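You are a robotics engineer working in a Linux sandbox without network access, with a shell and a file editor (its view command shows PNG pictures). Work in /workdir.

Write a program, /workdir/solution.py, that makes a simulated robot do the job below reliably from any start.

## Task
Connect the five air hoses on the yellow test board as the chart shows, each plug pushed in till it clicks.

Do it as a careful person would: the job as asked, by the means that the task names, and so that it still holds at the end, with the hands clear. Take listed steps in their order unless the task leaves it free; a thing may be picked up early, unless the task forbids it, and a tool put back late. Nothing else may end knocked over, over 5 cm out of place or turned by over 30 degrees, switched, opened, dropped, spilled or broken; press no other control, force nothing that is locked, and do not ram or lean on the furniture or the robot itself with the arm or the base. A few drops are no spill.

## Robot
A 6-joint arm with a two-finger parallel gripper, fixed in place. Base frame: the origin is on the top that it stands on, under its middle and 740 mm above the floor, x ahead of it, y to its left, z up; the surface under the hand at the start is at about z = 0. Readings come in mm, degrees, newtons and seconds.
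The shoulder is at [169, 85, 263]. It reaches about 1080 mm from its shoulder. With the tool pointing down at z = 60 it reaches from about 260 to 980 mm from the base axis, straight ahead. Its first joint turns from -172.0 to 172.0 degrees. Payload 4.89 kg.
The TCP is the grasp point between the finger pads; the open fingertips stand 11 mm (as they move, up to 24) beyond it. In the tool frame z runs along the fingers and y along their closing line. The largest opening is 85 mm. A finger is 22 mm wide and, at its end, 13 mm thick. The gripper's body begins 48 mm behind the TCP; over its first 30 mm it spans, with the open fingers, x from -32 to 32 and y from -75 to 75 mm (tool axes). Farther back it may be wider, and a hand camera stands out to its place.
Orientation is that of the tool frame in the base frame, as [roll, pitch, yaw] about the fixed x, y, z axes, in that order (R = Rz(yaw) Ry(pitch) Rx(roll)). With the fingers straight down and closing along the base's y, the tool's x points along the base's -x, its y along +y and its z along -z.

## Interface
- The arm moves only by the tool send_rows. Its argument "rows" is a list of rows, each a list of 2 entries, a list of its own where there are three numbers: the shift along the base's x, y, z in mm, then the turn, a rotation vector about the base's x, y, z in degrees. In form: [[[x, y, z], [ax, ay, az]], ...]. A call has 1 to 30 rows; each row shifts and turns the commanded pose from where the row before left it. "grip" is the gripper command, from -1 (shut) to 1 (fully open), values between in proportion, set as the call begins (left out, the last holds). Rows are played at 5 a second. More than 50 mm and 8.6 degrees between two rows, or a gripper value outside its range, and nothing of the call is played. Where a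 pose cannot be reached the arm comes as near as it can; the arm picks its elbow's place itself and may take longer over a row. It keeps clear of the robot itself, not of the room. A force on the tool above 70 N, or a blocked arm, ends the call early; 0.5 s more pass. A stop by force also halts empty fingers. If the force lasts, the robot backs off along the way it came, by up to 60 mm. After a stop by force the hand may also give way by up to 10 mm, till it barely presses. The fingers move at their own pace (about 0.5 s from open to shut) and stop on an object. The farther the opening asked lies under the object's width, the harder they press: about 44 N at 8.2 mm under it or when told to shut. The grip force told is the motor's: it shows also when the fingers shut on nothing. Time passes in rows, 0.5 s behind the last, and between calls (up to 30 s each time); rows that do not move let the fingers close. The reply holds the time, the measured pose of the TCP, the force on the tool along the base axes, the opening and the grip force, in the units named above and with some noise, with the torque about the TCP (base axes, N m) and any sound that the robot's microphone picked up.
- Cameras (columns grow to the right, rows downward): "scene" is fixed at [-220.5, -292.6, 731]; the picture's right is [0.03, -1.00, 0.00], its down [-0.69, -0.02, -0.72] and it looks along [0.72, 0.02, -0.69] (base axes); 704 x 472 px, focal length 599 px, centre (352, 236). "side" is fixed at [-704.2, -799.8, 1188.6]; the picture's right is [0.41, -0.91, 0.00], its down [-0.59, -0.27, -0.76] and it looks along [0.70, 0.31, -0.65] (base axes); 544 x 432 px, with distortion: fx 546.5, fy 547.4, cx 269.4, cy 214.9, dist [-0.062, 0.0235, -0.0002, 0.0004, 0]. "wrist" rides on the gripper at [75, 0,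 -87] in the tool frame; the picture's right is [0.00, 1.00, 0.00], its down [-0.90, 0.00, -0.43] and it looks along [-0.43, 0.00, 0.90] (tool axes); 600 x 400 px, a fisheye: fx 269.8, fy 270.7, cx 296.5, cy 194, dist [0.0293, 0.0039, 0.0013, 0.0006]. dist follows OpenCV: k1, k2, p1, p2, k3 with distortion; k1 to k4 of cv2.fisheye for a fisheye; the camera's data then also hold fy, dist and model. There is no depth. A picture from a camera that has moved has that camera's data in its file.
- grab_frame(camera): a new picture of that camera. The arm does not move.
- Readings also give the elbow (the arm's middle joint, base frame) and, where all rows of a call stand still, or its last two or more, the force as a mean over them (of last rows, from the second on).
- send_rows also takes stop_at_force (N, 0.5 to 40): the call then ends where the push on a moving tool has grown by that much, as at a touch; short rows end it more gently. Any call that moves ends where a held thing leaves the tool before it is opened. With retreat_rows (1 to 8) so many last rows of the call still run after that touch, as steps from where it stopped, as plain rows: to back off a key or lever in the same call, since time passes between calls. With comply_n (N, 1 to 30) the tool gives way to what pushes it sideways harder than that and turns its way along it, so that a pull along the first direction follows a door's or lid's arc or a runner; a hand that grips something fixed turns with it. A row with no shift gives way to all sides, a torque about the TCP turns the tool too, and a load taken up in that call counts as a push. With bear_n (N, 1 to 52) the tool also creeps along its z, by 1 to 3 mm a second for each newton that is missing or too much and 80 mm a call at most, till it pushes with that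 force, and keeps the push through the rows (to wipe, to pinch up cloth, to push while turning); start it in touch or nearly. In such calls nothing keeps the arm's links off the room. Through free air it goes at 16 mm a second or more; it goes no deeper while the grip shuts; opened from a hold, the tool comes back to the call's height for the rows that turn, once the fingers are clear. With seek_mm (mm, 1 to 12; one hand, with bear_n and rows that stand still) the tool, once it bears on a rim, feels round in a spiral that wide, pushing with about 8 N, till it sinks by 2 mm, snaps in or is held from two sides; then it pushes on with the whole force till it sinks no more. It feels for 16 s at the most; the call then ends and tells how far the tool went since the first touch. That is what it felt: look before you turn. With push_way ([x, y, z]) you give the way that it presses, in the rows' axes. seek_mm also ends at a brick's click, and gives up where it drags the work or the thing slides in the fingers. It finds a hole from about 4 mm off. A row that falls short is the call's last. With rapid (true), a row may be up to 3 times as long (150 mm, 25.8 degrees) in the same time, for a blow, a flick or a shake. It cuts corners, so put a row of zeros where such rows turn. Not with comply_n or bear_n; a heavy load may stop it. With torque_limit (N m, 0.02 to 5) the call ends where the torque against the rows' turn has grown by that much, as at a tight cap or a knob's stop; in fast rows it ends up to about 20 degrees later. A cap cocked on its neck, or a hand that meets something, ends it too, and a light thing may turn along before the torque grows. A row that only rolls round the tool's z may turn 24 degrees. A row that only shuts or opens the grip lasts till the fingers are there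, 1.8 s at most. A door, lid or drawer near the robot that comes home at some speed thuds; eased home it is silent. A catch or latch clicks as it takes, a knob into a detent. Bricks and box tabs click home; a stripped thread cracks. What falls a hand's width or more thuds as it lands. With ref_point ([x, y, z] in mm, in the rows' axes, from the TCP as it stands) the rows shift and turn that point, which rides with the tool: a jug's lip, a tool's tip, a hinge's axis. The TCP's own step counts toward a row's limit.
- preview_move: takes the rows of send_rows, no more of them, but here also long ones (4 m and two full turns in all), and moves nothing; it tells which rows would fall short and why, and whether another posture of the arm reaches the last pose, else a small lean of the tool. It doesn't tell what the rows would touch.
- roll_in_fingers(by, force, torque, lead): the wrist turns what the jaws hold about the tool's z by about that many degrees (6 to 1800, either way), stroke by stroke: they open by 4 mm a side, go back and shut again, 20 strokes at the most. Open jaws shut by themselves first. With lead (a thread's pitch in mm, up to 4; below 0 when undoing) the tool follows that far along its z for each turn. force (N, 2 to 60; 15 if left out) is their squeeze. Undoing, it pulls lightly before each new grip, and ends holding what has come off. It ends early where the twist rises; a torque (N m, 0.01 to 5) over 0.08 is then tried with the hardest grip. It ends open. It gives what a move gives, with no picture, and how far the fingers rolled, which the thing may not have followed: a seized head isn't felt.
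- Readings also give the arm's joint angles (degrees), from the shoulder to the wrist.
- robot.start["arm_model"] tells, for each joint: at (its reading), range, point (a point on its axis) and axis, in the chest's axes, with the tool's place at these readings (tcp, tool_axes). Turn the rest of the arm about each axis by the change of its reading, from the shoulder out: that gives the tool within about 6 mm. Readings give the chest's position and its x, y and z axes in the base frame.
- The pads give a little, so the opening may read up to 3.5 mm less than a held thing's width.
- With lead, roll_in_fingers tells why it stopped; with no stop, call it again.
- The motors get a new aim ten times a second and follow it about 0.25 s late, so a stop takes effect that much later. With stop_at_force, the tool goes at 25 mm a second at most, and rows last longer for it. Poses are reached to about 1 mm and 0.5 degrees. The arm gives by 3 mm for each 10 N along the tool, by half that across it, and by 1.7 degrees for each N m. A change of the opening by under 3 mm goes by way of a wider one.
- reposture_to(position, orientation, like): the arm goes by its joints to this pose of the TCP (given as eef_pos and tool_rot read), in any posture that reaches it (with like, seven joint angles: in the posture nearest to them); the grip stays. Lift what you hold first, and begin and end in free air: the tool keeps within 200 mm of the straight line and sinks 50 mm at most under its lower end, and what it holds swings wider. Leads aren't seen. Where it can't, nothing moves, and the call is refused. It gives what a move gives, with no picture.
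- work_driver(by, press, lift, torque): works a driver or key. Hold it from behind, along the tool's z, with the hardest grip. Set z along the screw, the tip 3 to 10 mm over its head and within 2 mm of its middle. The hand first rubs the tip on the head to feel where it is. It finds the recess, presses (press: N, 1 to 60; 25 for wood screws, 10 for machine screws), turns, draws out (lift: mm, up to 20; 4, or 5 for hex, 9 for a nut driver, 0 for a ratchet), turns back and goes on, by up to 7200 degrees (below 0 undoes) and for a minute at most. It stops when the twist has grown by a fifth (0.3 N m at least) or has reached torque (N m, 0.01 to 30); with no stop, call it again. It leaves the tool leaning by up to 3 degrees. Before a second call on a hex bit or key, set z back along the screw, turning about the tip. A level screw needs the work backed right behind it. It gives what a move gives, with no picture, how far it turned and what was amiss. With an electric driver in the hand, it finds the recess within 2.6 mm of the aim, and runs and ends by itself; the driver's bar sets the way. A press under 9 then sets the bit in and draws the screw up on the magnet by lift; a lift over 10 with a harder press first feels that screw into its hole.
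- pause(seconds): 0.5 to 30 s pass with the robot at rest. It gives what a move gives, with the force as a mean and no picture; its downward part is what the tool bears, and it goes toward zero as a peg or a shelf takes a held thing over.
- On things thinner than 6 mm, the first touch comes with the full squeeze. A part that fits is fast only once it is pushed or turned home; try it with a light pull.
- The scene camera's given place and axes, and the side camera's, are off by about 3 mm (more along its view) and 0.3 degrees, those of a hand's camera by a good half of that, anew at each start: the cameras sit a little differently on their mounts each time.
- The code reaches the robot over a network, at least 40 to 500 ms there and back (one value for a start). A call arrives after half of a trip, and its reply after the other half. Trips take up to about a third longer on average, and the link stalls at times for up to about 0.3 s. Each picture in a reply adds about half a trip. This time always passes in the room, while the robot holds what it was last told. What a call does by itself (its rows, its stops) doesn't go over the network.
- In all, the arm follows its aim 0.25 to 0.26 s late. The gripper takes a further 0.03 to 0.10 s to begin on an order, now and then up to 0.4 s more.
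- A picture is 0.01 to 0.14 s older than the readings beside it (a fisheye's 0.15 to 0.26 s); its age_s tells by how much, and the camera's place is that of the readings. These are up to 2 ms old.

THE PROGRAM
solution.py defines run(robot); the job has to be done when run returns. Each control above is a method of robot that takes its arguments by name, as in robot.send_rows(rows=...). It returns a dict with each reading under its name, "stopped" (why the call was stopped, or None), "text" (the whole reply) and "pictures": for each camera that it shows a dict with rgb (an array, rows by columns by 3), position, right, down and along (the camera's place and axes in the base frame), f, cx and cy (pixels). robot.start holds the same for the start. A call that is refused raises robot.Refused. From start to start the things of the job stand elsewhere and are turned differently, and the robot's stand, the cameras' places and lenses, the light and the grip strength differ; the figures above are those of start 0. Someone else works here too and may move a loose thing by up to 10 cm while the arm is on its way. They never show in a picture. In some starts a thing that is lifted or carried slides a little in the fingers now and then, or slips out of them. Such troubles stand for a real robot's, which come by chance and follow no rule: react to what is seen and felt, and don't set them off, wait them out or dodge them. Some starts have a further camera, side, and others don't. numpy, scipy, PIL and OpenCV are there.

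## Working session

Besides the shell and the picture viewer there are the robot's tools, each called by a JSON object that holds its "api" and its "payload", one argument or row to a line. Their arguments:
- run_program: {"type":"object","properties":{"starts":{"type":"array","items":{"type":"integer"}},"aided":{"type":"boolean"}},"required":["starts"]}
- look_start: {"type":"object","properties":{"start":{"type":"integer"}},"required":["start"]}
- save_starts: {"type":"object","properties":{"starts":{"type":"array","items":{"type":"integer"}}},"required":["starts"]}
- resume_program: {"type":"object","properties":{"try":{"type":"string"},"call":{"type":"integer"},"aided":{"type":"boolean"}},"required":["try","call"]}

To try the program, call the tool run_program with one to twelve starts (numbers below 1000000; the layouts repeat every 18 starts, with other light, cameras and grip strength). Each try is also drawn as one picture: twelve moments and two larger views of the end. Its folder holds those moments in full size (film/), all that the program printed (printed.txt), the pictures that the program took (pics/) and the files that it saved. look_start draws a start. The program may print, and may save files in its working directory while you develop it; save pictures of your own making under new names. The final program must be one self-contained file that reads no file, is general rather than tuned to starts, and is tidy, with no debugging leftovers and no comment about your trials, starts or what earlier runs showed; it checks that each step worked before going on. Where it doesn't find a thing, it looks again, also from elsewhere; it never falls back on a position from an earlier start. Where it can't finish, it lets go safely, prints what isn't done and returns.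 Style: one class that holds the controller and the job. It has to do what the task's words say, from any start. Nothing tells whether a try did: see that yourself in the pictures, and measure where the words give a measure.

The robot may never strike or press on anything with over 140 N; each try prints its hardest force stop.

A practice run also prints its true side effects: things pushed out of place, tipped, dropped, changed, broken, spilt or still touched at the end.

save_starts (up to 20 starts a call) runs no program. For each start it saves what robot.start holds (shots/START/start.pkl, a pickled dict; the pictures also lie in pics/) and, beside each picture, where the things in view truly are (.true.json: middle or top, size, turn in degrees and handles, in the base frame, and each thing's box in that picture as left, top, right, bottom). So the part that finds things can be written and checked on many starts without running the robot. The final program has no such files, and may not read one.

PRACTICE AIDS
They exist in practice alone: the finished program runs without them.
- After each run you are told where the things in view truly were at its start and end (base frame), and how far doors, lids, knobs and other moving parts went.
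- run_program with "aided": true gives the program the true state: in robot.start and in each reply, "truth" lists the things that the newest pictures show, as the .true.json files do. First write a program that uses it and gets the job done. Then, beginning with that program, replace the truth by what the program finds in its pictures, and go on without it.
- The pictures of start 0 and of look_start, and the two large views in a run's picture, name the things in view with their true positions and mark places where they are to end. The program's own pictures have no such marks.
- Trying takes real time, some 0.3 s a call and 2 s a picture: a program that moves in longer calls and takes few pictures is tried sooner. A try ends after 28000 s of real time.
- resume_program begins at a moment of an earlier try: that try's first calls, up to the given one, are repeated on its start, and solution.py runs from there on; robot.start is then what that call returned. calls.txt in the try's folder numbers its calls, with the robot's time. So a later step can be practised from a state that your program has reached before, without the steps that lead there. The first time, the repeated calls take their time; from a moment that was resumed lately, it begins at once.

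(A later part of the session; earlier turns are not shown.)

View /workdir/runs/014_start3/film.png

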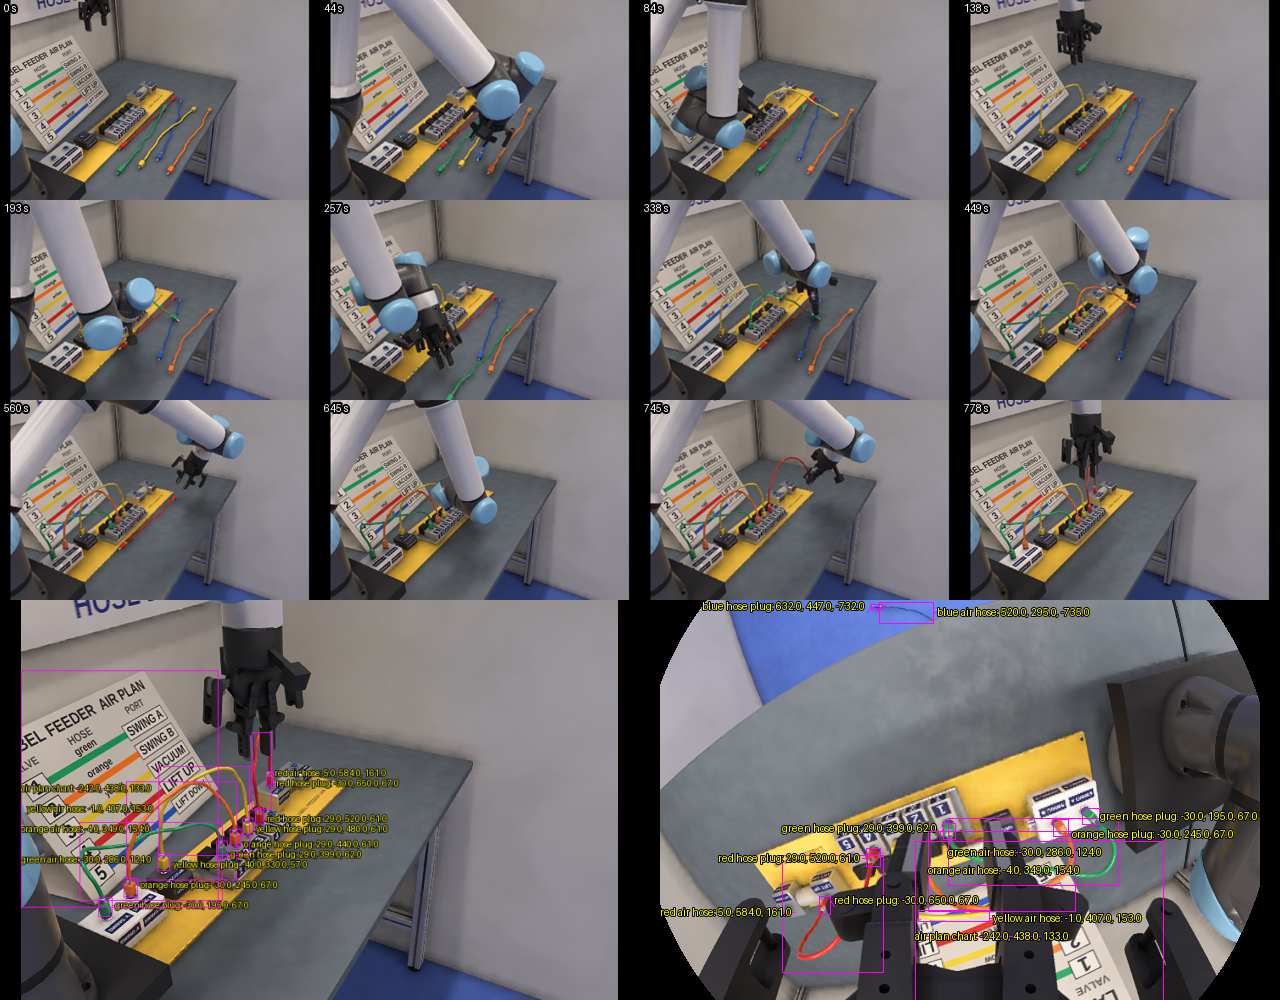

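```bash
cd /workdir/dev; ls; wc -l p*.py t_main*; cat p1_head.py
```

```text
ba.py
base.py
build.sh
cam.py
ev.sh
fake.py
fakeall.sh
mont.py
o1.py
o10.py
o2.py
o3.py
o4.py
o5.py
o6.py
o7.py
o8.py
o9.py
old_p4_a.py
p1_head.py
p2_vision.py
p3_ctrl.py
p4_job.py
sub.py
t_main.py
t_survey.py
tri.py
viz.py
  290 p1_head.py
  207 p2_vision.py
  311 p3_ctrl.py
  569 p4_job.py
    4 t_main.py
 1381 total
"""Connect the five air hoses on the yellow test board as the air plan chart shows.

Lengths are in mm, angles in degrees. Once the board is found, all places are in its frame: the origin lies
on the table under valve 3, x runs toward the lift cylinder, y toward the chart and z up.
"""
from itertools import combinations, product
from types import SimpleNamespace

import cv2
import numpy as np
from scipy.optimize import least_squares
from scipy.spatial.distance import cdist
from scipy.spatial.transform import Rotation

UP = np.array([0.0, 0.0, 1.0])

# The chart: which hose joins which valve to which port.
PLAN = {
    "yellow": ("valve 3", "VACUUM"),
    "green": ("valve 1", "SWING A"),
    "orange": ("valve 2", "SWING B"),
    "red": ("valve 4", "LIFT UP"),
    "blue": ("valve 5", "LIFT DOWN"),
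}
# A connected hose is in the hand's way at the sockets of these others, so they come first.
COMES_AFTER = {"yellow": (), "green": ("yellow",), "orange": ("yellow", "green"), "red": (), "blue": ("red",)}
HUES = {"red": (-14, 12), "orange": (13, 36), "yellow": (39, 72), "green": (110, 170), "blue": (214, 230)}

# The board: the mouths of its sockets, and its solid parts as lowest and highest corners.
SOCKETS = {name: np.array(place, float) for name, place in {
    "valve 1": (-80, 0, 52), "valve 2": (-40, 0, 52), "valve 3": (0, 0, 52), "valve 4": (40, 0, 52),
    "valve 5": (80, 0, 52), "SWING A": (-285, 59, 58), "SWING B": (-235, 59, 58), "VACUUM": (-150, 69, 48),
    "LIFT UP": (170, 59, 58), "LIFT DOWN": (275, 59, 58)}.items()}
BOARD_PARTS = np.array([
    [(-330, -47, 0), (330, 103, 6)], [(-110, -41, 0), (110, 49, 14)], [(-96, -38, 0), (96, 48, 44)],
    [(-310, 22, 0), (-210, 88, 50)], [(-210, 45, 0), (-190, 65, 38)], [(-174, 31, 0), (-126, 91, 40)],
    [(-126, 60, 0), (-88, 78, 32)], [(146, 24, 0), (299, 88, 50)], [(299, 50, 0), (330, 62, 34)]], float)
# The robot's own plate and the mast on it, in the base frame.
ROBOT_PLATE = np.array([(-120, -208, 0), (153, 140, 101)], float)
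ROBOT_MAST, MAST_RADIUS = np.array([-80.0, -168.0]), 40.0

# A plug, along its axis from the middle of its square body toward the tip.
BODY_HALF = np.array([10.0, 7.0, 7.0])
TIP, TAIL = 23.0, -20.0
SEATED = 11.0
HOSE_RADIUS, HOSE_LENGTH = 3.2, 340.0
# The free end of a hose hangs so far behind a plug that dips so much, and rests so far from a seated plug.
HANG_REACH, HANG_DIP, LANDING_REACH = 160.0, 48.0, 265.0

# The hand: the reach of the fingertips, the opening for a pick, and balls (x, y, z, radius) round its body.
FINGER_REACH, FINGER_HALF_WIDTH, FINGER_THICK = 24.3, 11.0, 13.0
PICK_OPENING, BACK_OFF = 26.0, 55.0
SLANTS = (42.0, 49.0, 35.0, 56.0)
HAND_BALLS = np.array([
    (0, 27, -28, 17), (0, -27, -28, 17), (0, 61, -42, 16), (0, -61, -42, 16), (0, 58, -68, 18), (0, -58, -68, 18),
    (0, 25, -65, 24), (0, -25, -65, 24), (0, 0, -75, 32), (0, 0, -105, 39), (0, 0, -135, 40), (0, 0, -165, 41),
    (0, 0, -200, 45), (0, 0, -242, 52), (0, 0, -270, 48), (85, 0, -100, 20), (55, 0, -114, 10),
    (-40, 0, -100, 25)], float)


def unit(v):
    return v / np.maximum(np.linalg.norm(v, axis=-1, keepdims=True), 1e-9)


def heading(azimuth, dip=0.0):
    """The unit vector at this azimuth that dips so far below the level."""
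    a, d = np.radians(azimuth), np.radians(dip)
    return np.stack(np.broadcast_arrays(np.cos(a) * np.cos(d), np.sin(a) * np.cos(d), -np.sin(d)), -1)


def azimuth_of(v):
    return np.degrees(np.arctan2(v[..., 1], v[..., 0]))


def wrap(angle):
    return (angle + 180.0) % 360.0 - 180.0


def turn(axis, angle):
    return Rotation.from_rotvec(np.asarray(axis, float) * angle, degrees=True).as_matrix()


def tool_axes(azimuth, tilt):
    """Tool axes as columns: the camera on the side of the azimuth, the fingers swung toward it by the tilt."""
    x, z = heading(azimuth, -tilt), heading(azimuth, 90.0 - tilt)
    return np.stack([x, np.cross(z, x), z], -1)


def box_distance(points, box):
    """Signed distance of points from an upright box."""
    beyond = np.maximum(box[0] - points, points - box[1])
    return np.linalg.norm(np.maximum(beyond, 0), axis=-1) + np.minimum(beyond.max(-1), 0)


def ramp(value, low, high):
    return np.clip((value - low) / (high - low), 0, 1)


def spread(*options):
    """All combinations of some options, one array for each."""
    return np.array(list(product(*options)), float).T


def usual_hold(slant):
    """How a plug sits in fingers that slant so much against it."""
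    axis, back = heading(0, slant - 90), heading(0, slant)
    return SimpleNamespace(place=FINGER_REACH * UP - 5 * axis + 2 * back, slant=slant)


def held_pose(hold, centre, azimuth, dip):
    """The tool pose that has a held plug at this place, dipping so far, the camera toward the azimuth."""
    rotation = tool_axes(azimuth, 90 - hold.slant - dip)
    return centre - rotation @ hold.place, rotation


def socket_pose(hold, socket, azimuth, depth):
    """The tool pose that has a held plug upright, its tip so deep in a socket."""
    return held_pose(hold, SOCKETS[socket] + (TIP - depth) * UP, azimuth, 90.0)


def hanging_place(spot, facing, height):
    """Where to hold a plug so that the other end of its hose hangs over a spot."""
    return spot * (1, 1, 0) + HANG_REACH * heading(facing) + np.multiply.outer(height, UP)


def landing_spot(socket, bearing):
    return SOCKETS[socket] * (1, 1, 0) + LANDING_REACH * heading(bearing)


def crowding(azimuth, trailing):
    """The cost of having the hand on the side to which the held hose trails."""
    return np.maximum(85 - np.abs(wrap(azimuth - trailing)), 0) ** 2 / 200


def hose_bow(socket, plug, axis):
    """Points along a hose that rises from a socket and bows over to a plug with this middle and axis."""
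    start, end = SOCKETS[socket] + (SEATED - TAIL) * UP, plug + TAIL * axis
    t = np.linspace(0, 1, 24)[:, None]
    for handle in range(40, 260, 5):
        curve = ((1 - t) ** 3 * start + 3 * t * (1 - t) ** 2 * (start + handle * UP)
                 + 3 * t * t * (1 - t) * (end - handle * axis) + t ** 3 * end)
        if np.linalg.norm(np.diff(curve, axis=0), axis=1).sum() >= HOSE_LENGTH:
            break
    return curve


def finger_points(opening, step=8.0):
    """Points in the outer ends of both fingers, in the tool frame."""
    def span(start, end):
        return np.linspace(start, end, 1 + int(np.ceil(abs(end - start) / step)))

    return np.array([(x, side * y, z) for side in (-1, 1) for y in span(opening / 2, opening / 2 + FINGER_THICK)
                     for x in span(-FINGER_HALF_WIDTH, FINGER_HALF_WIDTH) for z in span(FINGER_REACH, 1.0)])


def make_view(picture, balance=1.0):
    """A picture, with its colours balanced, and its camera in the base frame."""
    u, _, v = np.linalg.svd(np.array([picture["right"], picture["down"], picture["along"]], float))
    return SimpleNamespace(
        rgb=np.ascontiguousarray(picture["rgb"] * (balance / 255), np.float32),
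        position=np.array(picture["position"], float), axes=u @ v,
        focal=np.array([picture["f"], picture.get("fy", picture["f"])], float),
        centre=np.array([picture["cx"], picture["cy"]], float), fisheye=picture.get("model") == "fisheye",
        dist=np.array(picture.get("dist", [0.0] * 5), float), colours={},
        free=np.ones(picture["rgb"].shape[:2], np.float32))


def placed_view(view, origin, axes, mount):
    """The view in another frame, with the camera's mounting error (shift and turn) taken out."""
    position = view.position + mount[:3] @ view.axes
    return SimpleNamespace(**{**vars(view), "position": (position - origin) @ axes,
                              "axes": turn(mount[3:], 1.0) @ view.axes @ axes})


def project(view, points):
    q = (np.asarray(points, float) - view.position) @ view.axes.T
    k = view.dist
    if view.fisheye:
        r = np.maximum(np.hypot(q[..., 0], q[..., 1]), 1e-9)
        angle = np.arctan2(r, q[..., 2])
        s = angle * angle
        gain = angle * (1 + s * (k[0] + s * (k[1] + s * (k[2] + s * k[3])))) / r
    else:
        depth = np.maximum(q[..., 2], 1e-3)
        s = np.minimum((q[..., 0] ** 2 + q[..., 1] ** 2) / depth ** 2, 1.0)
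        gain = (1 + s * (k[0] + s * (k[1] + s * k[4]))) / depth
    return q[..., :2] * gain[..., None] * view.focal + view.centre


def sight_line(view, points):
    return unit(np.asarray(points, float) - view.position)


def sample(view, image, points):
    """The values of an image of this view where the points appear; 0 outside it."""
    uv = np.clip(project(view, points), -9999, 9999).astype(np.float32)
    flat = uv.reshape(-1, 2)
    grid = np.concatenate([flat, np.zeros((-len(flat) % 1024, 2), np.float32)]).reshape(-1, 1024, 2)
    values = cv2.remap(image, grid, None, cv2.INTER_LINEAR)
    return values.reshape(-1, *image.shape[2:])[:len(flat)].reshape(uv.shape[:-1] + image.shape[2:])


def level_grid(x_range, y_range, z, step):
    x, y = np.meshgrid(np.arange(*x_range, step), np.arange(*y_range, step))
    return np.stack([x, y, np.full(x.shape, float(z))], -1)


def hue_map(view, hues, pale=0.25, full=0.45):
    """For each pixel, from 0 to 1, how clearly it has a hue in this range."""
    if "hsv" not in view.colours:
        view.colours["hsv"] = cv2.cvtColor(view.rgb, cv2.COLOR_RGB2HSV)
    hue, saturation, value = cv2.split(view.colours["hsv"])
    inside = (hues[1] - hues[0]) / 2 - np.abs(wrap(hue - (hues[0] + hues[1]) / 2))
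    return (ramp(inside, -2, 2) * ramp(saturation, pale, full) * ramp(value, 0.08, 0.2)).astype(np.float32)


def spot_kernel(core, ring, step):
    """A filter that gives the mean over a disc less the mean over a ring round it."""
    half = int(np.ceil(ring[1] / step))
    r = np.hypot(*np.meshgrid(*[np.arange(-half, half + 1) * step] * 2))
    disc, band = ramp(core - r, -step, step), ramp(np.minimum(r - ring[0], ring[1] - r), -step, step)
    return (disc / disc.sum() - band / band.sum()).astype(np.float32)


def find_yellow_board(views, ruled_out):
    """The rough middle and direction (either way round) of the board, and how well it showed."""
    step = 10.0
    grid = level_grid((-1300, 1300), (-1300, 1300), 5, step)
    possible = np.hypot(grid[..., 0], grid[..., 1]) < 880
    for place in ruled_out:
        possible &= np.linalg.norm(grid - place, axis=-1) > 150
    yellow = sum(sample(view, cv2.blur(hue_map(view, (34, 64)) * view.free, (3, 3)), grid) for view in views)
    x, y = np.meshgrid(*[np.arange(-40, 41) * step] * 2)
    half = (BOARD_PARTS[0, 1] - BOARD_PARTS[0, 0]) / 2
    best = (0.0, None, None)
    for yaw in range(0, 180, 3):
        c, s, _ = heading(yaw)
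        out = np.maximum(np.abs(x * c + y * s) - half[0], np.abs(y * c - x * s) - half[1])
        kernel = ((out < 0) * 1.0 - (out >= 0) * (out < 40) * 0.5) / (out < 0).sum()
        score = cv2.filter2D(yellow, -1, kernel.astype(np.float32)) * possible
        peak = np.unravel_index(score.argmax(), score.shape)
        if score[peak] > best[0]:
            best = (float(score[peak]), grid[peak] * (1, 1, 0), float(yaw))
    return best


def match_sockets(view, middle, yaw):
    """Slide the pattern of the ten sockets over the blue spots in a view: score, origin and yaw."""
    step, reach = 1.5, 80
    blue = hue_map(view, (195, 226), 0.12, 0.35)
    kernel = spot_kernel(6.5, (9.5, 13), step)
    spots = {}
    for z in {place[2] for place in SOCKETS.values()}:
        grid = level_grid((-480, 480), (-480, 480), z, step) + middle
        spots[z] = np.clip(cv2.filter2D(sample(view, blue, grid), -1, kernel), 0, 0.5)
    best = (0.0, None, None)
    for guess in np.add.outer([yaw, yaw + 180], np.arange(-10, 10.1, 0.4)).ravel():
        axes = turn(UP, guess)
        total = 0
        for place in SOCKETS.values():
            column, row = np.round(((axes @ place)[:2] + 480) / step).astype(int)
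            total = total + spots[place[2]][row - reach:row + reach + 1, column - reach:column + reach + 1]
        row, column = np.unravel_index(total.argmax(), total.shape)
        if total[row, column] > best[0]:
            best = (float(total[row, column]), middle + np.array([column - reach, row - reach, 0]) * step, guess)
    return best


def find_bore(view, mouth):
    """The pixel of the dark bore in the blue ring of the socket near this place, or None."""
    step = 0.25
    grid = level_grid((-12, 12.1), (-12, 12.1), 0, step)
    if sample(view, view.free, mouth + grid[::16, ::16]).min() < 0.5:
        return None
    rgb = sample(view, view.rgb, mouth + grid)
    blueness = (rgb[..., 2] - rgb[..., 0]) / (rgb[..., 2] + rgb[..., 0] + 0.08)
    score = cv2.filter2D(blueness, -1, -spot_kernel(3.2, (4.3, 6.0), step))
    score[np.hypot(grid[..., 0], grid[..., 1]) > 5.5] = 0
    if score.max() < 0.1:
        return None
    weight = np.maximum(score - 0.85 * score.max(), 0)
    return project(view, mouth + (grid * weight[..., None]).sum((0, 1)) / weight.sum())


def free_pixels(view, opening):
    """1 where the hand camera sees past the hand and its lens's rim."""
    rows, columns = np.indices(view.rgb.shape[:2])
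    right, down = (columns - view.centre[0]) / view.focal[0], (rows - view.centre[1]) / view.focal[1]
    hand = (down > 0.33) | ((down > 0.06) & (np.abs(right) < 0.11 + 0.0042 * opening + 0.55 * (down - 0.06)))
    return ((np.hypot(right, down) < 1.08) & ~hand).astype(np.float32)
```

```bash
cd /workdir/dev; cat p2_vision.py
```

```text
def pixel_rays(view, pixels):
    """Unit sight lines through pixels of the fisheye."""
    xy = (np.asarray(pixels, float) - view.centre) / view.focal
    radius = np.maximum(np.linalg.norm(xy, axis=-1, keepdims=True), 1e-9)
    angle, k = radius, view.dist
    for _ in range(4):
        s = angle * angle
        angle = radius / (1 + s * (k[0] + s * (k[1] + s * (k[2] + s * k[3]))))
    return np.concatenate([xy / radius * np.sin(angle), np.cos(angle)], -1) @ view.axes


def board_pixels(view):
    """1 where the view shows the board, whose yellow is that of the yellow hose."""
    if "board" not in view.colours:
        rays = pixel_rays(view, np.indices(view.free.shape)[::-1].transpose(1, 2, 0))
        places = view.position + rays * ((view.position[2] - 5) / np.maximum(-rays[..., 2:], 1e-3))
        view.colours["board"] = (box_distance(places, BOARD_PARTS[0]) < 3).astype(np.float32)
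    return view.colours["board"]


def colour_map(view, colour):
    """For each pixel, from 0 to 1, how clearly it has a hose's colour; the board's shadows are nearly orange."""
    if colour not in view.colours:
        view.colours[colour] = hue_map(view, HUES[colour], 0.17, 0.35)
        if colour == "orange":
            view.colours[colour] *= 1 - board_pixels(view) * hue_map(view, (27, 60), 0.1, 0.2)
    return view.colours[colour]


def telling_pixels(view, colour):
    """1 where a hose of this colour would stand out if it were there."""
    return view.free * (1 - board_pixels(view)) if colour == "yellow" else view.free


def presence(views, colour, points):
    """For each point, from 0 to 1, how surely a hose of this colour is there: all views must agree."""
    least, seen = np.ones(points.shape[:-1]), np.zeros(points.shape[:-1], bool)
    for view in views:
        telling = sample(view, telling_pixels(view, colour), points) > 0.9
        least = np.where(telling, np.minimum(least, sample(view, colour_map(view, colour), points)), least)
        seen |= telling
    return least * seen


def touched_volume(views, colour, centre, points):
    """For each set of points near a place: how many lie in, or just over, a hose of this colour."""
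    step, low = 2.0, np.r_[centre[:2] - 44, max(centre[2] - 20, 3)]
    shape = np.array([45, 45, 20])
    taken = presence(views, colour, low + step * np.indices(shape).transpose(1, 2, 3, 0)) > 0.5
    cells = np.clip(np.round((points - 2 * UP - low) / step).astype(int), 0, shape - 1)
    return taken[cells[..., 0], cells[..., 1], cells[..., 2]].sum(-1)


def find_table_edge(views):
    """The y at which the table's colour ends in front of the board."""
    grid = level_grid((-200, 200), (-400, -60), 0, 4)
    rows = np.median([np.median(sample(view, view.rgb, grid), 1) for view in views], 0)
    tints = rows / (rows.mean(1, keepdims=True) + 1e-3)
    jumps = np.linalg.norm(tints[2:] - tints[:-2], axis=1) + np.linalg.norm(rows[2:] - rows[:-2], axis=1)
    return float(grid[1 + jumps.argmax(), 0, 1])


def body_rays(view, colour):
    """Sight lines to the patches of a colour that are as thick and as short as a plug's body."""
    mask = (colour_map(view, colour) * telling_pixels(view, colour) > 0.5).astype(np.uint8)
    rays = []
    for outline in cv2.findContours(mask, cv2.RETR_CCOMP, cv2.CHAIN_APPROX_NONE)[0]:
        left, top, width, height = cv2.boundingRect(outline)
        if min(width, height) < 4:
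            continue
        patch = cv2.drawContours(np.zeros((height + 2, width + 2), np.uint8), [outline], -1, 1, -1,
                                 offset=(1 - left, 1 - top))
        depth = cv2.distanceTransform(patch, cv2.DIST_L2, cv2.DIST_MASK_PRECISE)
        core = np.argwhere(depth > 0.75 * depth.max())[:, ::-1] + (left - 1, top - 1)
        ray = pixel_rays(view, core.mean(0))
        scale = (view.position[2] - 15) / max(-ray[2], 0.05) / view.focal[0]
        if 5.0 < depth.max() * scale < 13 and np.ptp(core, axis=0).max() * scale < 22:
            rays.append(ray)
    return rays


def body_shift(view, colour, centre, axis):
    """How far a plug lies along its axis from where it is thought to be, and how well it shows (up to 1)."""
    step = 0.25
    sight = sight_line(view, centre)
    across = unit(np.cross(sight, axis))
    face = centre + BODY_HALF[1] * np.cross(across, axis)
    points = face + np.arange(-29, 29.1, step)[:, None, None] * axis + np.array([-1.5, 0, 1.5])[:, None] * across
    profile = 2 * sample(view, colour_map(view, colour), points).mean(1) - 1
    pattern = np.where(np.abs(np.arange(-16, 16.1, step)) < BODY_HALF[0] + 0.4, 1.0, -1.0)
    scores = np.correlate(profile, pattern) / len(pattern)
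    shifts = np.arange(-13, 13.1, step)
    return shifts[scores > scores.max() - 0.02].mean() + 1.5 * np.tan(np.arcsin(sight @ axis)), scores.max()


def length_on_board(views, colour):
    """How long a stretch of a hose lies on the board and its parts."""
    step = 2.0
    grid = level_grid((-320, 320), (-25, 100), 0, step)
    for low, high in BOARD_PARTS:
        grid[((grid >= low) & (grid <= high))[..., :2].all(-1), 2] = high[2]
    found = np.max([presence(views, colour, grid + rise * UP) for rise in (3, 10, 17, 24, 31)], 0) > 0.6
    for mouth in SOCKETS.values():
        found &= np.linalg.norm((grid - mouth)[..., :2], axis=-1) > 14
    patches = cv2.connectedComponentsWithStats(found.astype(np.uint8))[2][1:]
    return step * np.hypot(patches[:, 2], patches[:, 3]).max(initial=0)


def plug_axes(azimuth, dip, roll):
    """A plug's axes as columns: toward its tip, then across its flats."""
    return Rotation.from_euler("ZYX", [azimuth, dip, roll], degrees=True).as_matrix()


def ray_gap(rays, offset, axes, half):
    """How far sight lines pass outside a box whose middle lies at this offset from the eye."""
    normals = unit(np.cross((rays @ axes)[:, None], np.eye(3)))
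    return (np.abs(normals @ (offset @ axes)) - np.abs(normals) @ half).max(1)


def plug_gaps(view, rays, v):
    """For a plug's middle and angles: how far sight lines pass its body, its stub of hose and its metal parts."""
    axes = plug_axes(*v[3:6])

    def rod(start, end, radius):
        offset = v[:3] + axes[:, 0] * (start + end) / 2 - view.position
        return ray_gap(rays, offset, axes, np.array([(end - start) / 2 - radius, 0, 0])) - radius

    return (ray_gap(rays, v[:3] - view.position, axes, BODY_HALF - 2) - 2, rod(TAIL - 22, TAIL, HOSE_RADIUS),
            rod(TAIL, TIP, 4.0))


def plug_pixels(view, colour, v):
    """The pixels round a plug that tell of its outline: their sight lines, their colour and their size."""
    scale = np.linalg.norm(v[:3] - view.position) / view.focal[0]
    reach = np.arange(-int(36 / scale), int(36 / scale) + 1, max(1, int(0.7 / scale)))
    pixels = np.round(project(view, v[:3])).astype(int) + np.stack(np.meshgrid(reach, reach), -1).reshape(-1, 2)
    pixels = pixels[((pixels >= 0) & (pixels < view.free.shape[::-1])).all(1)]
    at = (pixels[:, 1], pixels[:, 0])
    rays = pixel_rays(view, pixels)
    body, stub, metal = plug_gaps(view, rays, v)
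    hidden = sum(colour_map(view, other)[at] for other in HUES if other not in (colour, "yellow")) > 0.3
    from_middle = np.linalg.norm(np.cross(rays, v[:3] - view.position), axis=1)
    stub_end = np.linalg.norm(np.cross(sight_line(view, v[:3]), plug_axes(*v[3:6])[:, 0])) * (12 - TAIL)
    useful = (body < 5) | ((np.minimum(stub, metal) < 4) & (from_middle < stub_end))
    useful &= (telling_pixels(view, colour)[at] > 0.5) & ~hidden & ~((metal < 0.5) & (body < 1))
    return rays[useful], colour_map(view, colour)[at][useful], scale


def aim_plug(views, colour, centre):
    """The azimuth and dip in which a plug points, from where its hose shows."""
    angles = np.array(list(product(range(0, 360, 5), range(-24, 85, 6))), float)
    points = centre + heading(*angles.T)[:, None] * np.array([-23, -27, -31, -35, -15, 17])[:, None]
    weights = np.array([1, 1, 1, 0.5, -0.7, -0.7])
    score = sum(sample(view, cv2.blur(colour_map(view, colour), (3, 3)), points) @ weights for view in views)
    return angles[score.argmax()]


def fit_plug(views, colour, centre, angles=None):
    """Lay a plug's outline over its colour in several views."""
    views = [view for view in views if sample(view, view.free, centre) > 0.5]
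    if len(views) < 2:
        return None
    v = np.r_[centre, np.r_[aim_plug(views, colour, centre), 0] if angles is None else angles, 0]
    for _ in range(3):
        patches = [plug_pixels(view, colour, v) for view in views]

        def misfits(change):
            w = v + change
            gaps = [np.minimum(*plug_gaps(view, rays, w)[:2]) - w[6] for view, (rays, _, _) in zip(views, patches)]
            return [(1 - np.tanh(gap / (0.3 + 0.6 * scale))) / 2 - seen
                    for gap, (_, seen, scale) in zip(gaps, patches)]

        def residuals(change):
            return np.concatenate(misfits(change) + [(v + change)[5:] / (25, 0.5), change[:5] / 30])

        change = least_squares(residuals, np.zeros(7), x_scale=[1, 1, 1, 5, 5, 10, 0.5], max_nfev=8, ftol=1e-3).x
        errors = [np.sqrt(np.mean(error ** 2)) if len(error) > 20 else 1.0 for error in misfits(change)]
        v = v + change
    axis = heading(*v[3:5])
    behind = v[:3] + axis * np.arange(TAIL - 16, TAIL - 3, 2.0)[:, None]
    stub = np.mean([sample(view, colour_map(view, colour), behind) for view in views])
    sound = max(errors) < 0.3 and abs(v[6]) < 2 and stub > 0.4
    return SimpleNamespace(colour=colour, centre=v[:3], angles=v[3:6], axis=axis, sound=sound, errors=errors, grow=v[6], stub=stub)


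def find_plugs(views, colour):
    """The loose plugs of a colour that show in at least two views."""
    sightings = [(view, ray) for view in views for ray in body_rays(view, colour)]
    places = []
    for (first, a), (second, b) in combinations(sightings, 2):
        if first is second or a @ b > 0.99:
            continue
        s, t = np.linalg.lstsq(np.stack([a, -b], 1), second.position - first.position, rcond=None)[0]
        near, far = first.position + s * a, second.position + t * b
        place = (near + far) / 2
        fixed = (any(np.hypot(*(place - mouth)[:2]) < 10 for mouth in SOCKETS.values())
                 or box_distance(place, BOARD_PARTS.transpose(1, 0, 2)).min() < 2)
        if np.linalg.norm(near - far) < 4 and 1 < place[2] < 75 and place[1] < 105 and not fixed:
            places.append((a @ b, place))
    plugs, tried = [], []
    for _, place in sorted(places, key=lambda entry: entry[0]):
        if all(np.linalg.norm(place - other) > 10 for other in tried):
            tried.append(place)
            plugs.append(fit_plug(views, colour, place))
    return [plug for plug in plugs if plug and plug.sound]
```

```bash
cd /workdir/dev; cat p3_ctrl.py
```

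```text
class HoseJob:
    """Drives the arm and does the job."""

    def __init__(self, robot):
        self.robot = robot
        self.reading = robot.start
        self.origin, self.axes = np.zeros(3), np.eye(3)
        self.mount = np.zeros(6)
        self.balance = 1.0
        self.board_found = False
        self.table_edge = None
        self.opening = float(robot.start["opening"])
        self.heard = ""
        self.hold = None
        self.seated = {}
        self.bows = {}
        self.landings = {}
        self.refused = []
        self.shifted = []
        self.tries = dict.fromkeys(PLAN, 0)
        self.doubt = False
        self.read_arm(robot.start)

    # The arm's geometry

    def read_arm(self, start):
        model = start["arm_model"]
        point, axis = np.array(model["point"], float), np.array(model["axis"], float)
        point += start["chest position"]
        tcp = np.array(model["tcp"], float) + start["chest position"]

        def flat_length(v):
            return np.linalg.norm(v - (v @ axis[1]) * axis[1])

        self.arm = SimpleNamespace(
            pivot=point[0], side=(point[5] - point[0]) @ axis[1], upper=flat_length(point[3] - point[1]),
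            fore=flat_length(point[4] - point[3]), wrist=abs((tcp - point[5]) @ axis[5]),
            tool=abs((tcp - point[5]) @ axis[6]), ranges=np.delete(np.array(model["range"], float), 2, 0))

    def wrist_axes(self, positions, fingers):
        """For TCP places and finger directions in the base frame: the wrist's place and the arm's axes there."""
        wrist = positions - self.arm.tool * fingers
        out = wrist - self.arm.pivot
        radius = np.maximum(np.hypot(out[:, 0], out[:, 1]), self.arm.side + 1)
        swing = azimuth_of(out) - np.degrees(np.arcsin(self.arm.side / radius))
        left = heading(swing + 90)
        return wrist, swing, left, unit(np.cross(left, fingers))

    def posture(self, positions, rotations):
        """Joint angles (elbow up), how many degrees the nearest is from its end, and balls round the arm."""
        arm = self.arm
        positions, rotations = positions @ self.axes.T + self.origin, self.axes @ rotations
        x, z = rotations[:, :, 0], rotations[:, :, 2]
        wrist, swing, left, back = self.wrist_axes(positions, z)
        ahead = heading(swing)
        knuckle = wrist + arm.wrist * back
        out, high = ((knuckle - arm.pivot) * ahead).sum(1), knuckle[:, 2] - arm.pivot[2]
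        bend = np.arccos(np.clip((out ** 2 + high ** 2 - arm.upper ** 2 - arm.fore ** 2)
                                 / (2 * arm.upper * arm.fore), -1, 1))
        lean = np.arctan2(out, high) - np.arctan2(arm.fore * np.sin(bend), arm.upper + arm.fore * np.cos(bend))
        pitch = np.arctan2(back[:, 2], -(back * ahead).sum(1))
        joints = np.degrees(np.stack([
            np.radians(wrap(swing)), lean, bend, lean + bend - pitch, np.arccos(np.clip((z * left).sum(1), -1, 1)),
            np.arctan2((x * np.cross(z, back)).sum(1), (x * back).sum(1))], 1))
        spare = np.minimum(joints - arm.ranges[:, 0], arm.ranges[:, 1] - joints)
        spare[:, 2] = np.minimum(spare[:, 2], joints[:, 2] - 14)
        spare[:, 4] = np.minimum(spare[:, 4], np.minimum(joints[:, 4], 180 - joints[:, 4]) - 18)
        elbow = arm.pivot + arm.upper * (np.sin(lean)[:, None] * ahead + np.cos(lean)[:, None] * UP)
        inner = knuckle - (arm.side - 7) * left
        balls = [knuckle + 40 * back, knuckle, (knuckle + wrist) / 2, (knuckle + inner) / 2, inner,
                 0.8 * inner + 0.2 * elbow, 0.6 * inner + 0.4 * elbow, 0.3 * inner + 0.7 * elbow]
        balls += [elbow + side * left for side in (7, 70, 120, 155)]
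        upper = [arm.pivot + 138 * left + part * (elbow - arm.pivot) for part in (0, 0.25, 0.5, 0.75)]
        return (joints, spare.min(1), (np.stack(balls, 1) - self.origin) @ self.axes,
                (np.stack(upper, 1) - self.origin) @ self.axes)

    # Clearance

    def room_distance(self, points):
        """Distance of points from all that is fixed: table, board, seated plugs, chart, walls, the robot's foot."""
        base = points @ self.axes.T + self.origin
        column = np.hypot(base[..., 0] - self.arm.pivot[0], base[..., 1] - self.arm.pivot[1]) - 72
        distance = np.minimum(box_distance(base, ROBOT_PLATE), np.maximum(column, base[..., 2] - 340))
        mast = np.linalg.norm(base[..., :2] - ROBOT_MAST, axis=-1) - MAST_RADIUS
        distance = np.minimum(distance, np.minimum(mast, points[..., 2]))
        if not self.board_found:
            return distance
        x, y, z = points[..., 0], points[..., 1], points[..., 2]
        chart = np.maximum((108 + 0.3 * z - y) * 0.95, z - 270)
        distance = np.minimum(distance, np.minimum(chart, np.minimum(390 - y, 590 - x)))
        low = z < 170
        near, nearest = points[low], distance[low]
        for part in BOARD_PARTS:
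            nearest = np.minimum(nearest, box_distance(near, part))
        for name, mouth in SOCKETS.items():
            top = mouth[2] + (SEATED - TAIL if name in self.seated else 0)
            off = np.hypot(near[:, 0] - mouth[0], near[:, 1] - mouth[1]) - 8.5
            nearest = np.minimum(nearest, np.maximum(off, near[:, 2] - top))
        distance[low] = nearest
        return distance

    def clearances(self, positions, rotations, opening=PICK_OPENING):
        """For many poses: joints, spare joint travel, room at the fingertips and the rest, depth into hose bows."""
        joints, spare, arm_balls, upper_arm = self.posture(positions, rotations)
        fingers = positions[:, None] + finger_points(opening) @ rotations.transpose(0, 2, 1)
        hand = positions[:, None] + HAND_BALLS[:, :3] @ rotations.transpose(0, 2, 1)
        balls = np.concatenate([hand, arm_balls], 1)
        radii = np.concatenate([HAND_BALLS[:, 3], [48.0] * 8, [62.0] * 4])
        body = (self.room_distance(balls) - radii).min(1)
        own = np.linalg.norm(hand[:, :, None] - upper_arm[:, None], axis=-1) - HAND_BALLS[:, 3, None] - 66
        brush = np.zeros(len(positions))
        for colour, bow in self.bows.items():
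            margin = 14 if len(self.seated_ends(colour)) == 2 else 24
            gap = cdist(balls.reshape(-1, 3), bow).reshape(len(balls), -1, len(bow)) - radii[:, None]
            tips = cdist(fingers[:, ::7].reshape(-1, 3), bow).reshape(len(balls), -1, len(bow))
            brush += (np.clip(margin - np.minimum(gap.min(1), tips.min(1)), 0, 40) ** 2).sum(1) / 150
        return SimpleNamespace(joints=joints, spare=spare, tips=self.room_distance(fingers).min(1),
                               body=np.minimum(body, own.min((1, 2))), brush=brush)

    def pose_costs(self, positions, rotations, tips=15.0, body=12.0, opening=PICK_OPENING):
        """A cost for each pose, infinite where the arm can't or mustn't go, and the joint angles."""
        room = self.clearances(np.asarray(positions), np.asarray(rotations), opening)
        cost = room.brush + 0.5 * np.maximum(12 - room.spare, 0) + 0.3 * np.maximum(25 - room.body, 0)
        return np.where((room.spare > 3) & (room.tips >= tips) & (room.body >= body), cost, np.inf), room.joints

    # Moving

    @property
    def pose(self):
        rotation = Rotation.from_euler("xyz", self.reading["tool_rot"], degrees=True).as_matrix()
        return (np.array(self.reading["eef_pos"], float) - self.origin) @ self.axes, self.axes.T @ rotation

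    def send(self, rows, **options):
        self.reading = self.robot.send_rows(rows=rows, **options)
        self.heard += " " + str(self.reading.get("heard") or "")
        return self.reading["stopped"]

    def rest(self, rows=1, **options):
        return self.send([[[0, 0, 0], [0, 0, 0]]] * rows, **options)

    def set_opening(self, opening):
        self.opening = opening
        self.rest(3, grip=opening / 42.5 - 1)

    def trace(self, poses, shift=30.0, swing=7.5):
        """Closely spaced poses along straight legs, rolling the wrist the way round that its range allows."""
        positions, rotations = [poses[0][0][None]], [poses[0][1][None]]
        rolls = self.posture(np.array([p for p, _ in poses]), np.array([r for _, r in poses]))[0][:, 5]
        for (p0, r0), (p1, r1), roll0, roll1 in zip(poses, poses[1:], rolls, rolls[1:]):
            t = np.linspace(0, 1, 61)[:, None]
            places, z = p0 + t * (p1 - p0), unit(r0[:, 2] + t * (r1[:, 2] - r0[:, 2]))
            back = self.wrist_axes(places @ self.axes.T + self.origin, z @ self.axes.T)[3] @ self.axes
            roll = np.radians(roll0 + t * (roll1 - roll0))
            x = np.cos(roll) * back + np.sin(roll) * np.cross(z, back)
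            frames = np.stack([x, np.cross(z, x), z], -1)
            turns = np.degrees(np.arccos(np.clip(((frames[1:] * frames[:-1]).sum((1, 2)) - 1) / 2, -1, 1)))
            effort = np.r_[0, np.cumsum(np.maximum(turns / swing, np.linalg.norm(p1 - p0) / 60 / shift) + 1e-9)]
            marks = np.interp(np.linspace(0, effort[-1], int(effort[-1]) + 2)[1:], effort, np.arange(61))
            low = np.minimum(marks.astype(int), 59)
            u, _, v = np.linalg.svd(frames[low] + (marks - low)[:, None, None] * (frames[low + 1] - frames[low]))
            positions.append(p0 + marks[:, None] / 60 * (p1 - p0))
            rotations.append(u @ v)
        return np.concatenate(positions), np.concatenate(rotations)

    def path_cost(self, poses, margin=15.0):
        """Length plus brushing of a path; infinite if it comes closer to things than its own ends do."""
        positions, rotations = self.trace(poses, 20.0, 10.0)
        room = self.clearances(positions, rotations, self.opening)
        for values, wanted in ((room.spare, 2.0), (room.tips, margin), (room.body, margin)):
            if values.min() < min(wanted, values[0], values[-1]) - 1:
                return np.inf
        return 0.3 * len(positions) + 0.3 * room.brush.sum()

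    def follow(self, poses, shift=30.0, swing=7.5, settle=1, **options):
        """Go through these poses; gives the reason if the move was stopped."""
        positions, rotations = self.trace([self.pose] + list(poses), shift, swing)
        shifts = np.diff(positions, axis=0) @ self.axes.T
        turns = Rotation.from_matrix(rotations[1:] @ rotations[:-1].transpose(0, 2, 1)).as_rotvec(degrees=True)
        rows = [[s.tolist(), t.tolist()] for s, t in zip(shifts, turns @ self.axes.T)]
        rows += [[[0, 0, 0], [0, 0, 0]]] * settle
        for first in range(0, len(rows), 30):
            stopped = self.send(rows[first:first + 30], **options)
            if stopped:
                return stopped
            if np.linalg.norm(self.pose[0] - positions[min(first + 30, len(shifts))]) > 12:
                return "the arm fell short"
        return None

    def move(self, poses, shift=30.0, swing=7.5, **options):
        stopped = self.follow(poses, shift, swing, **options)
        if stopped:
            raise RuntimeError(f"a move ended early ({stopped})")

    def route(self, start, goal):
        """The cheapest of a few ways between two poses: its cost and its poses."""
        ways = [[goal]]
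        for height, forward in product((150, 240, 310), (0, 120)):
            over = [(np.array([p[0], min(p[1], -forward) if forward else p[1], max(p[2], height)]), r)
                    for p, r in (start, goal)]
            ways += [[over[0], over[1], goal], [over[0], goal], [over[1], goal]]
        costs = [self.path_cost([start] + way) for way in ways]
        if min(costs) == np.inf:
            for x, height, azimuth in product((-60, 120), (220, 300), (110, 180, 250)):
                ways.append([(np.array([x, -150.0, height]), tool_axes(azimuth, 0)), goal])
                costs.append(self.path_cost([start] + ways[-1]))
        return min(costs), ways[int(np.argmin(costs))]

    def travel(self, poses, costs=0.0):
        """Take the empty hand to the handiest of these poses; gives its index."""
        if not len(poses):
            raise RuntimeError("no pose to go to")
        positions, rotations = np.array([p for p, _ in poses]), np.array([r for _, r in poses])
        total, joints = self.pose_costs(positions, rotations)
        total = total + costs + np.abs(joints[:, 5] - self.reading["joint angles"][-1]) / 40
        for index in np.argsort(total)[:6]:
            if total[index] < np.inf:
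                cost, way = self.route(self.pose, poses[index])
                if cost < np.inf:
                    self.move(way, 35.0, 8.0, settle=2)
                    return index
        raise RuntimeError("no clear way for the arm")

    # Looking

    def placed(self, view):
        return placed_view(view, self.origin, self.axes, self.mount)

    def raw_look(self):
        reply = self.robot.grab_frame(camera="wrist")
        self.truth = reply.get("truth")
        self.heard += " " + str(reply.get("heard") or "")
        view = make_view(reply["pictures"]["wrist"], self.balance)
        view.free = free_pixels(view, self.reading["opening"])
        return view

    def look(self):
        return self.placed(self.raw_look())

    @staticmethod
    def viewpoint(eye, target, azimuth):
        """The pose that puts the hand camera at the eye, with the target a little above the picture's middle."""
        sight = unit(np.asarray(target, float) - eye)
        y = unit(np.cross(sight, heading(azimuth)))
        z = turn(y, 14.0) @ sight
        rotation = np.stack([np.cross(y, z), y, z], -1)
        return eye - rotation @ (75.0, 0.0, -87.0), rotation

    def look_at(self, target, offsets, azimuths, costs=None):
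        """Move the hand camera to one of these offsets from the target; earlier entries are preferred."""
        costs = 4.0 * np.arange(len(offsets)) if costs is None else costs
        choices = list(product(enumerate(offsets), enumerate(azimuths)))
        target = np.asarray(target, float)
        self.travel([self.viewpoint(target + offset, target, azimuth) for (_, offset), (_, azimuth) in choices],
                    np.array([costs[i] + 2.0 * j for (i, _), (j, _) in choices]))

    def locate_board(self):
        """Find the board by its colour, then fix it, and the hand camera's mounting, by the sockets."""
        views = [make_view(picture) for name, picture in self.robot.start["pictures"].items() if name != "wrist"]
        position, rotation = self.pose
        self.opening = PICK_OPENING
        self.move([(np.r_[position[:2], max(position[2], 340.0)], rotation)], 25.0, grip=PICK_OPENING / 42.5 - 1)
        ruled_out = []
        for swing in (None, 0, 90, -90):
            if swing is not None:
                self.travel([(np.r_[position[:2], 400.0], tool_axes(azimuth_of(-position) + swing, 0))])
                views += [self.raw_look(), make_view(self.robot.grab_frame(camera="scene")["pictures"]["scene"])]
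            score, middle, yaw = find_yellow_board(views, ruled_out)
            if score < 0.15:
                continue
            inward = unit((self.arm.pivot - middle) * (1, 1, 0))
            self.look_at(middle + 50 * UP, [390 * UP + back * inward for back in (0, 70, 140, 220)],
                         (yaw - 90, yaw + 90))
            views.append(self.raw_look())
            score, origin, yaw = match_sockets(views[-1], middle, yaw)
            if score > 1.5:
                self.origin, self.axes, self.board_found = origin, turn(UP, yaw), True
                table = sample(self.placed(views[-1]), views[-1].rgb, level_grid((-300, 300), (-200, -60), 0, 5))
                self.balance = 1 / np.median(table / (table.mean(-1, keepdims=True) + 1e-3), (0, 1))
                return self.calibrate()
            ruled_out.append(middle)
        raise RuntimeError("the yellow board was not found")

    def calibrate(self):
        views = []
        for target, offset, azimuths in (
                ((-190, 40, 52), (30, -40, 200), (270, 290, 250)), ((-10, 0, 52), (0, -120, 130), (270, 250, 290)),
                ((170, 40, 52), (-50, -40, 200), (250, 230, 210)), ((30, 0, 52), (-80, -20, 170), (180, 200, 160)),
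                ((-40, 0, 52), (0, -20, 200), (90, 110, 130))):
            try:
                self.look_at(target, [np.add(offset, (back, -20 * up, 40 * up))
                                      for up in (0, 1, 2) for back in (0, -60, 60)], azimuths)
                views.append(self.raw_look())
            except RuntimeError:
                continue
        for _ in range(2):
            marks = [(view, mouth, find_bore(self.placed(view), mouth)) for view in views for mouth in SOCKETS.values()
                     if np.linalg.norm(self.placed(view).position - mouth) < 300]
            marks = [mark for mark in marks if mark[2] is not None]
            if len(marks) < 10:
                raise RuntimeError("too few of the board's sockets could be seen")

            def misfit(v):
                origin, axes = self.origin + v[:3], turn(UP, v[3]) @ self.axes
                errors = [project(placed_view(view, origin, axes, v[4:]), mouth) - pixel for view, mouth, pixel in marks]
                return np.r_[np.ravel(errors) / 0.3, (self.origin[2] + v[2]) / 0.5, v[4:7] / 2.0, v[7:] / 0.2]

            fit = least_squares(misfit, np.r_[np.zeros(4), self.mount], loss="cauchy", f_scale=2.0, diff_step=None).x
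            self.origin, self.axes, self.mount = self.origin + fit[:3], turn(UP, fit[3]) @ self.axes, fit[4:]
        self.note("calibration", len(marks), np.median(np.abs(misfit(np.r_[np.zeros(4), self.mount]))) * 0.3, self.origin, azimuth_of(self.axes[:, 0]), self.mount)
```

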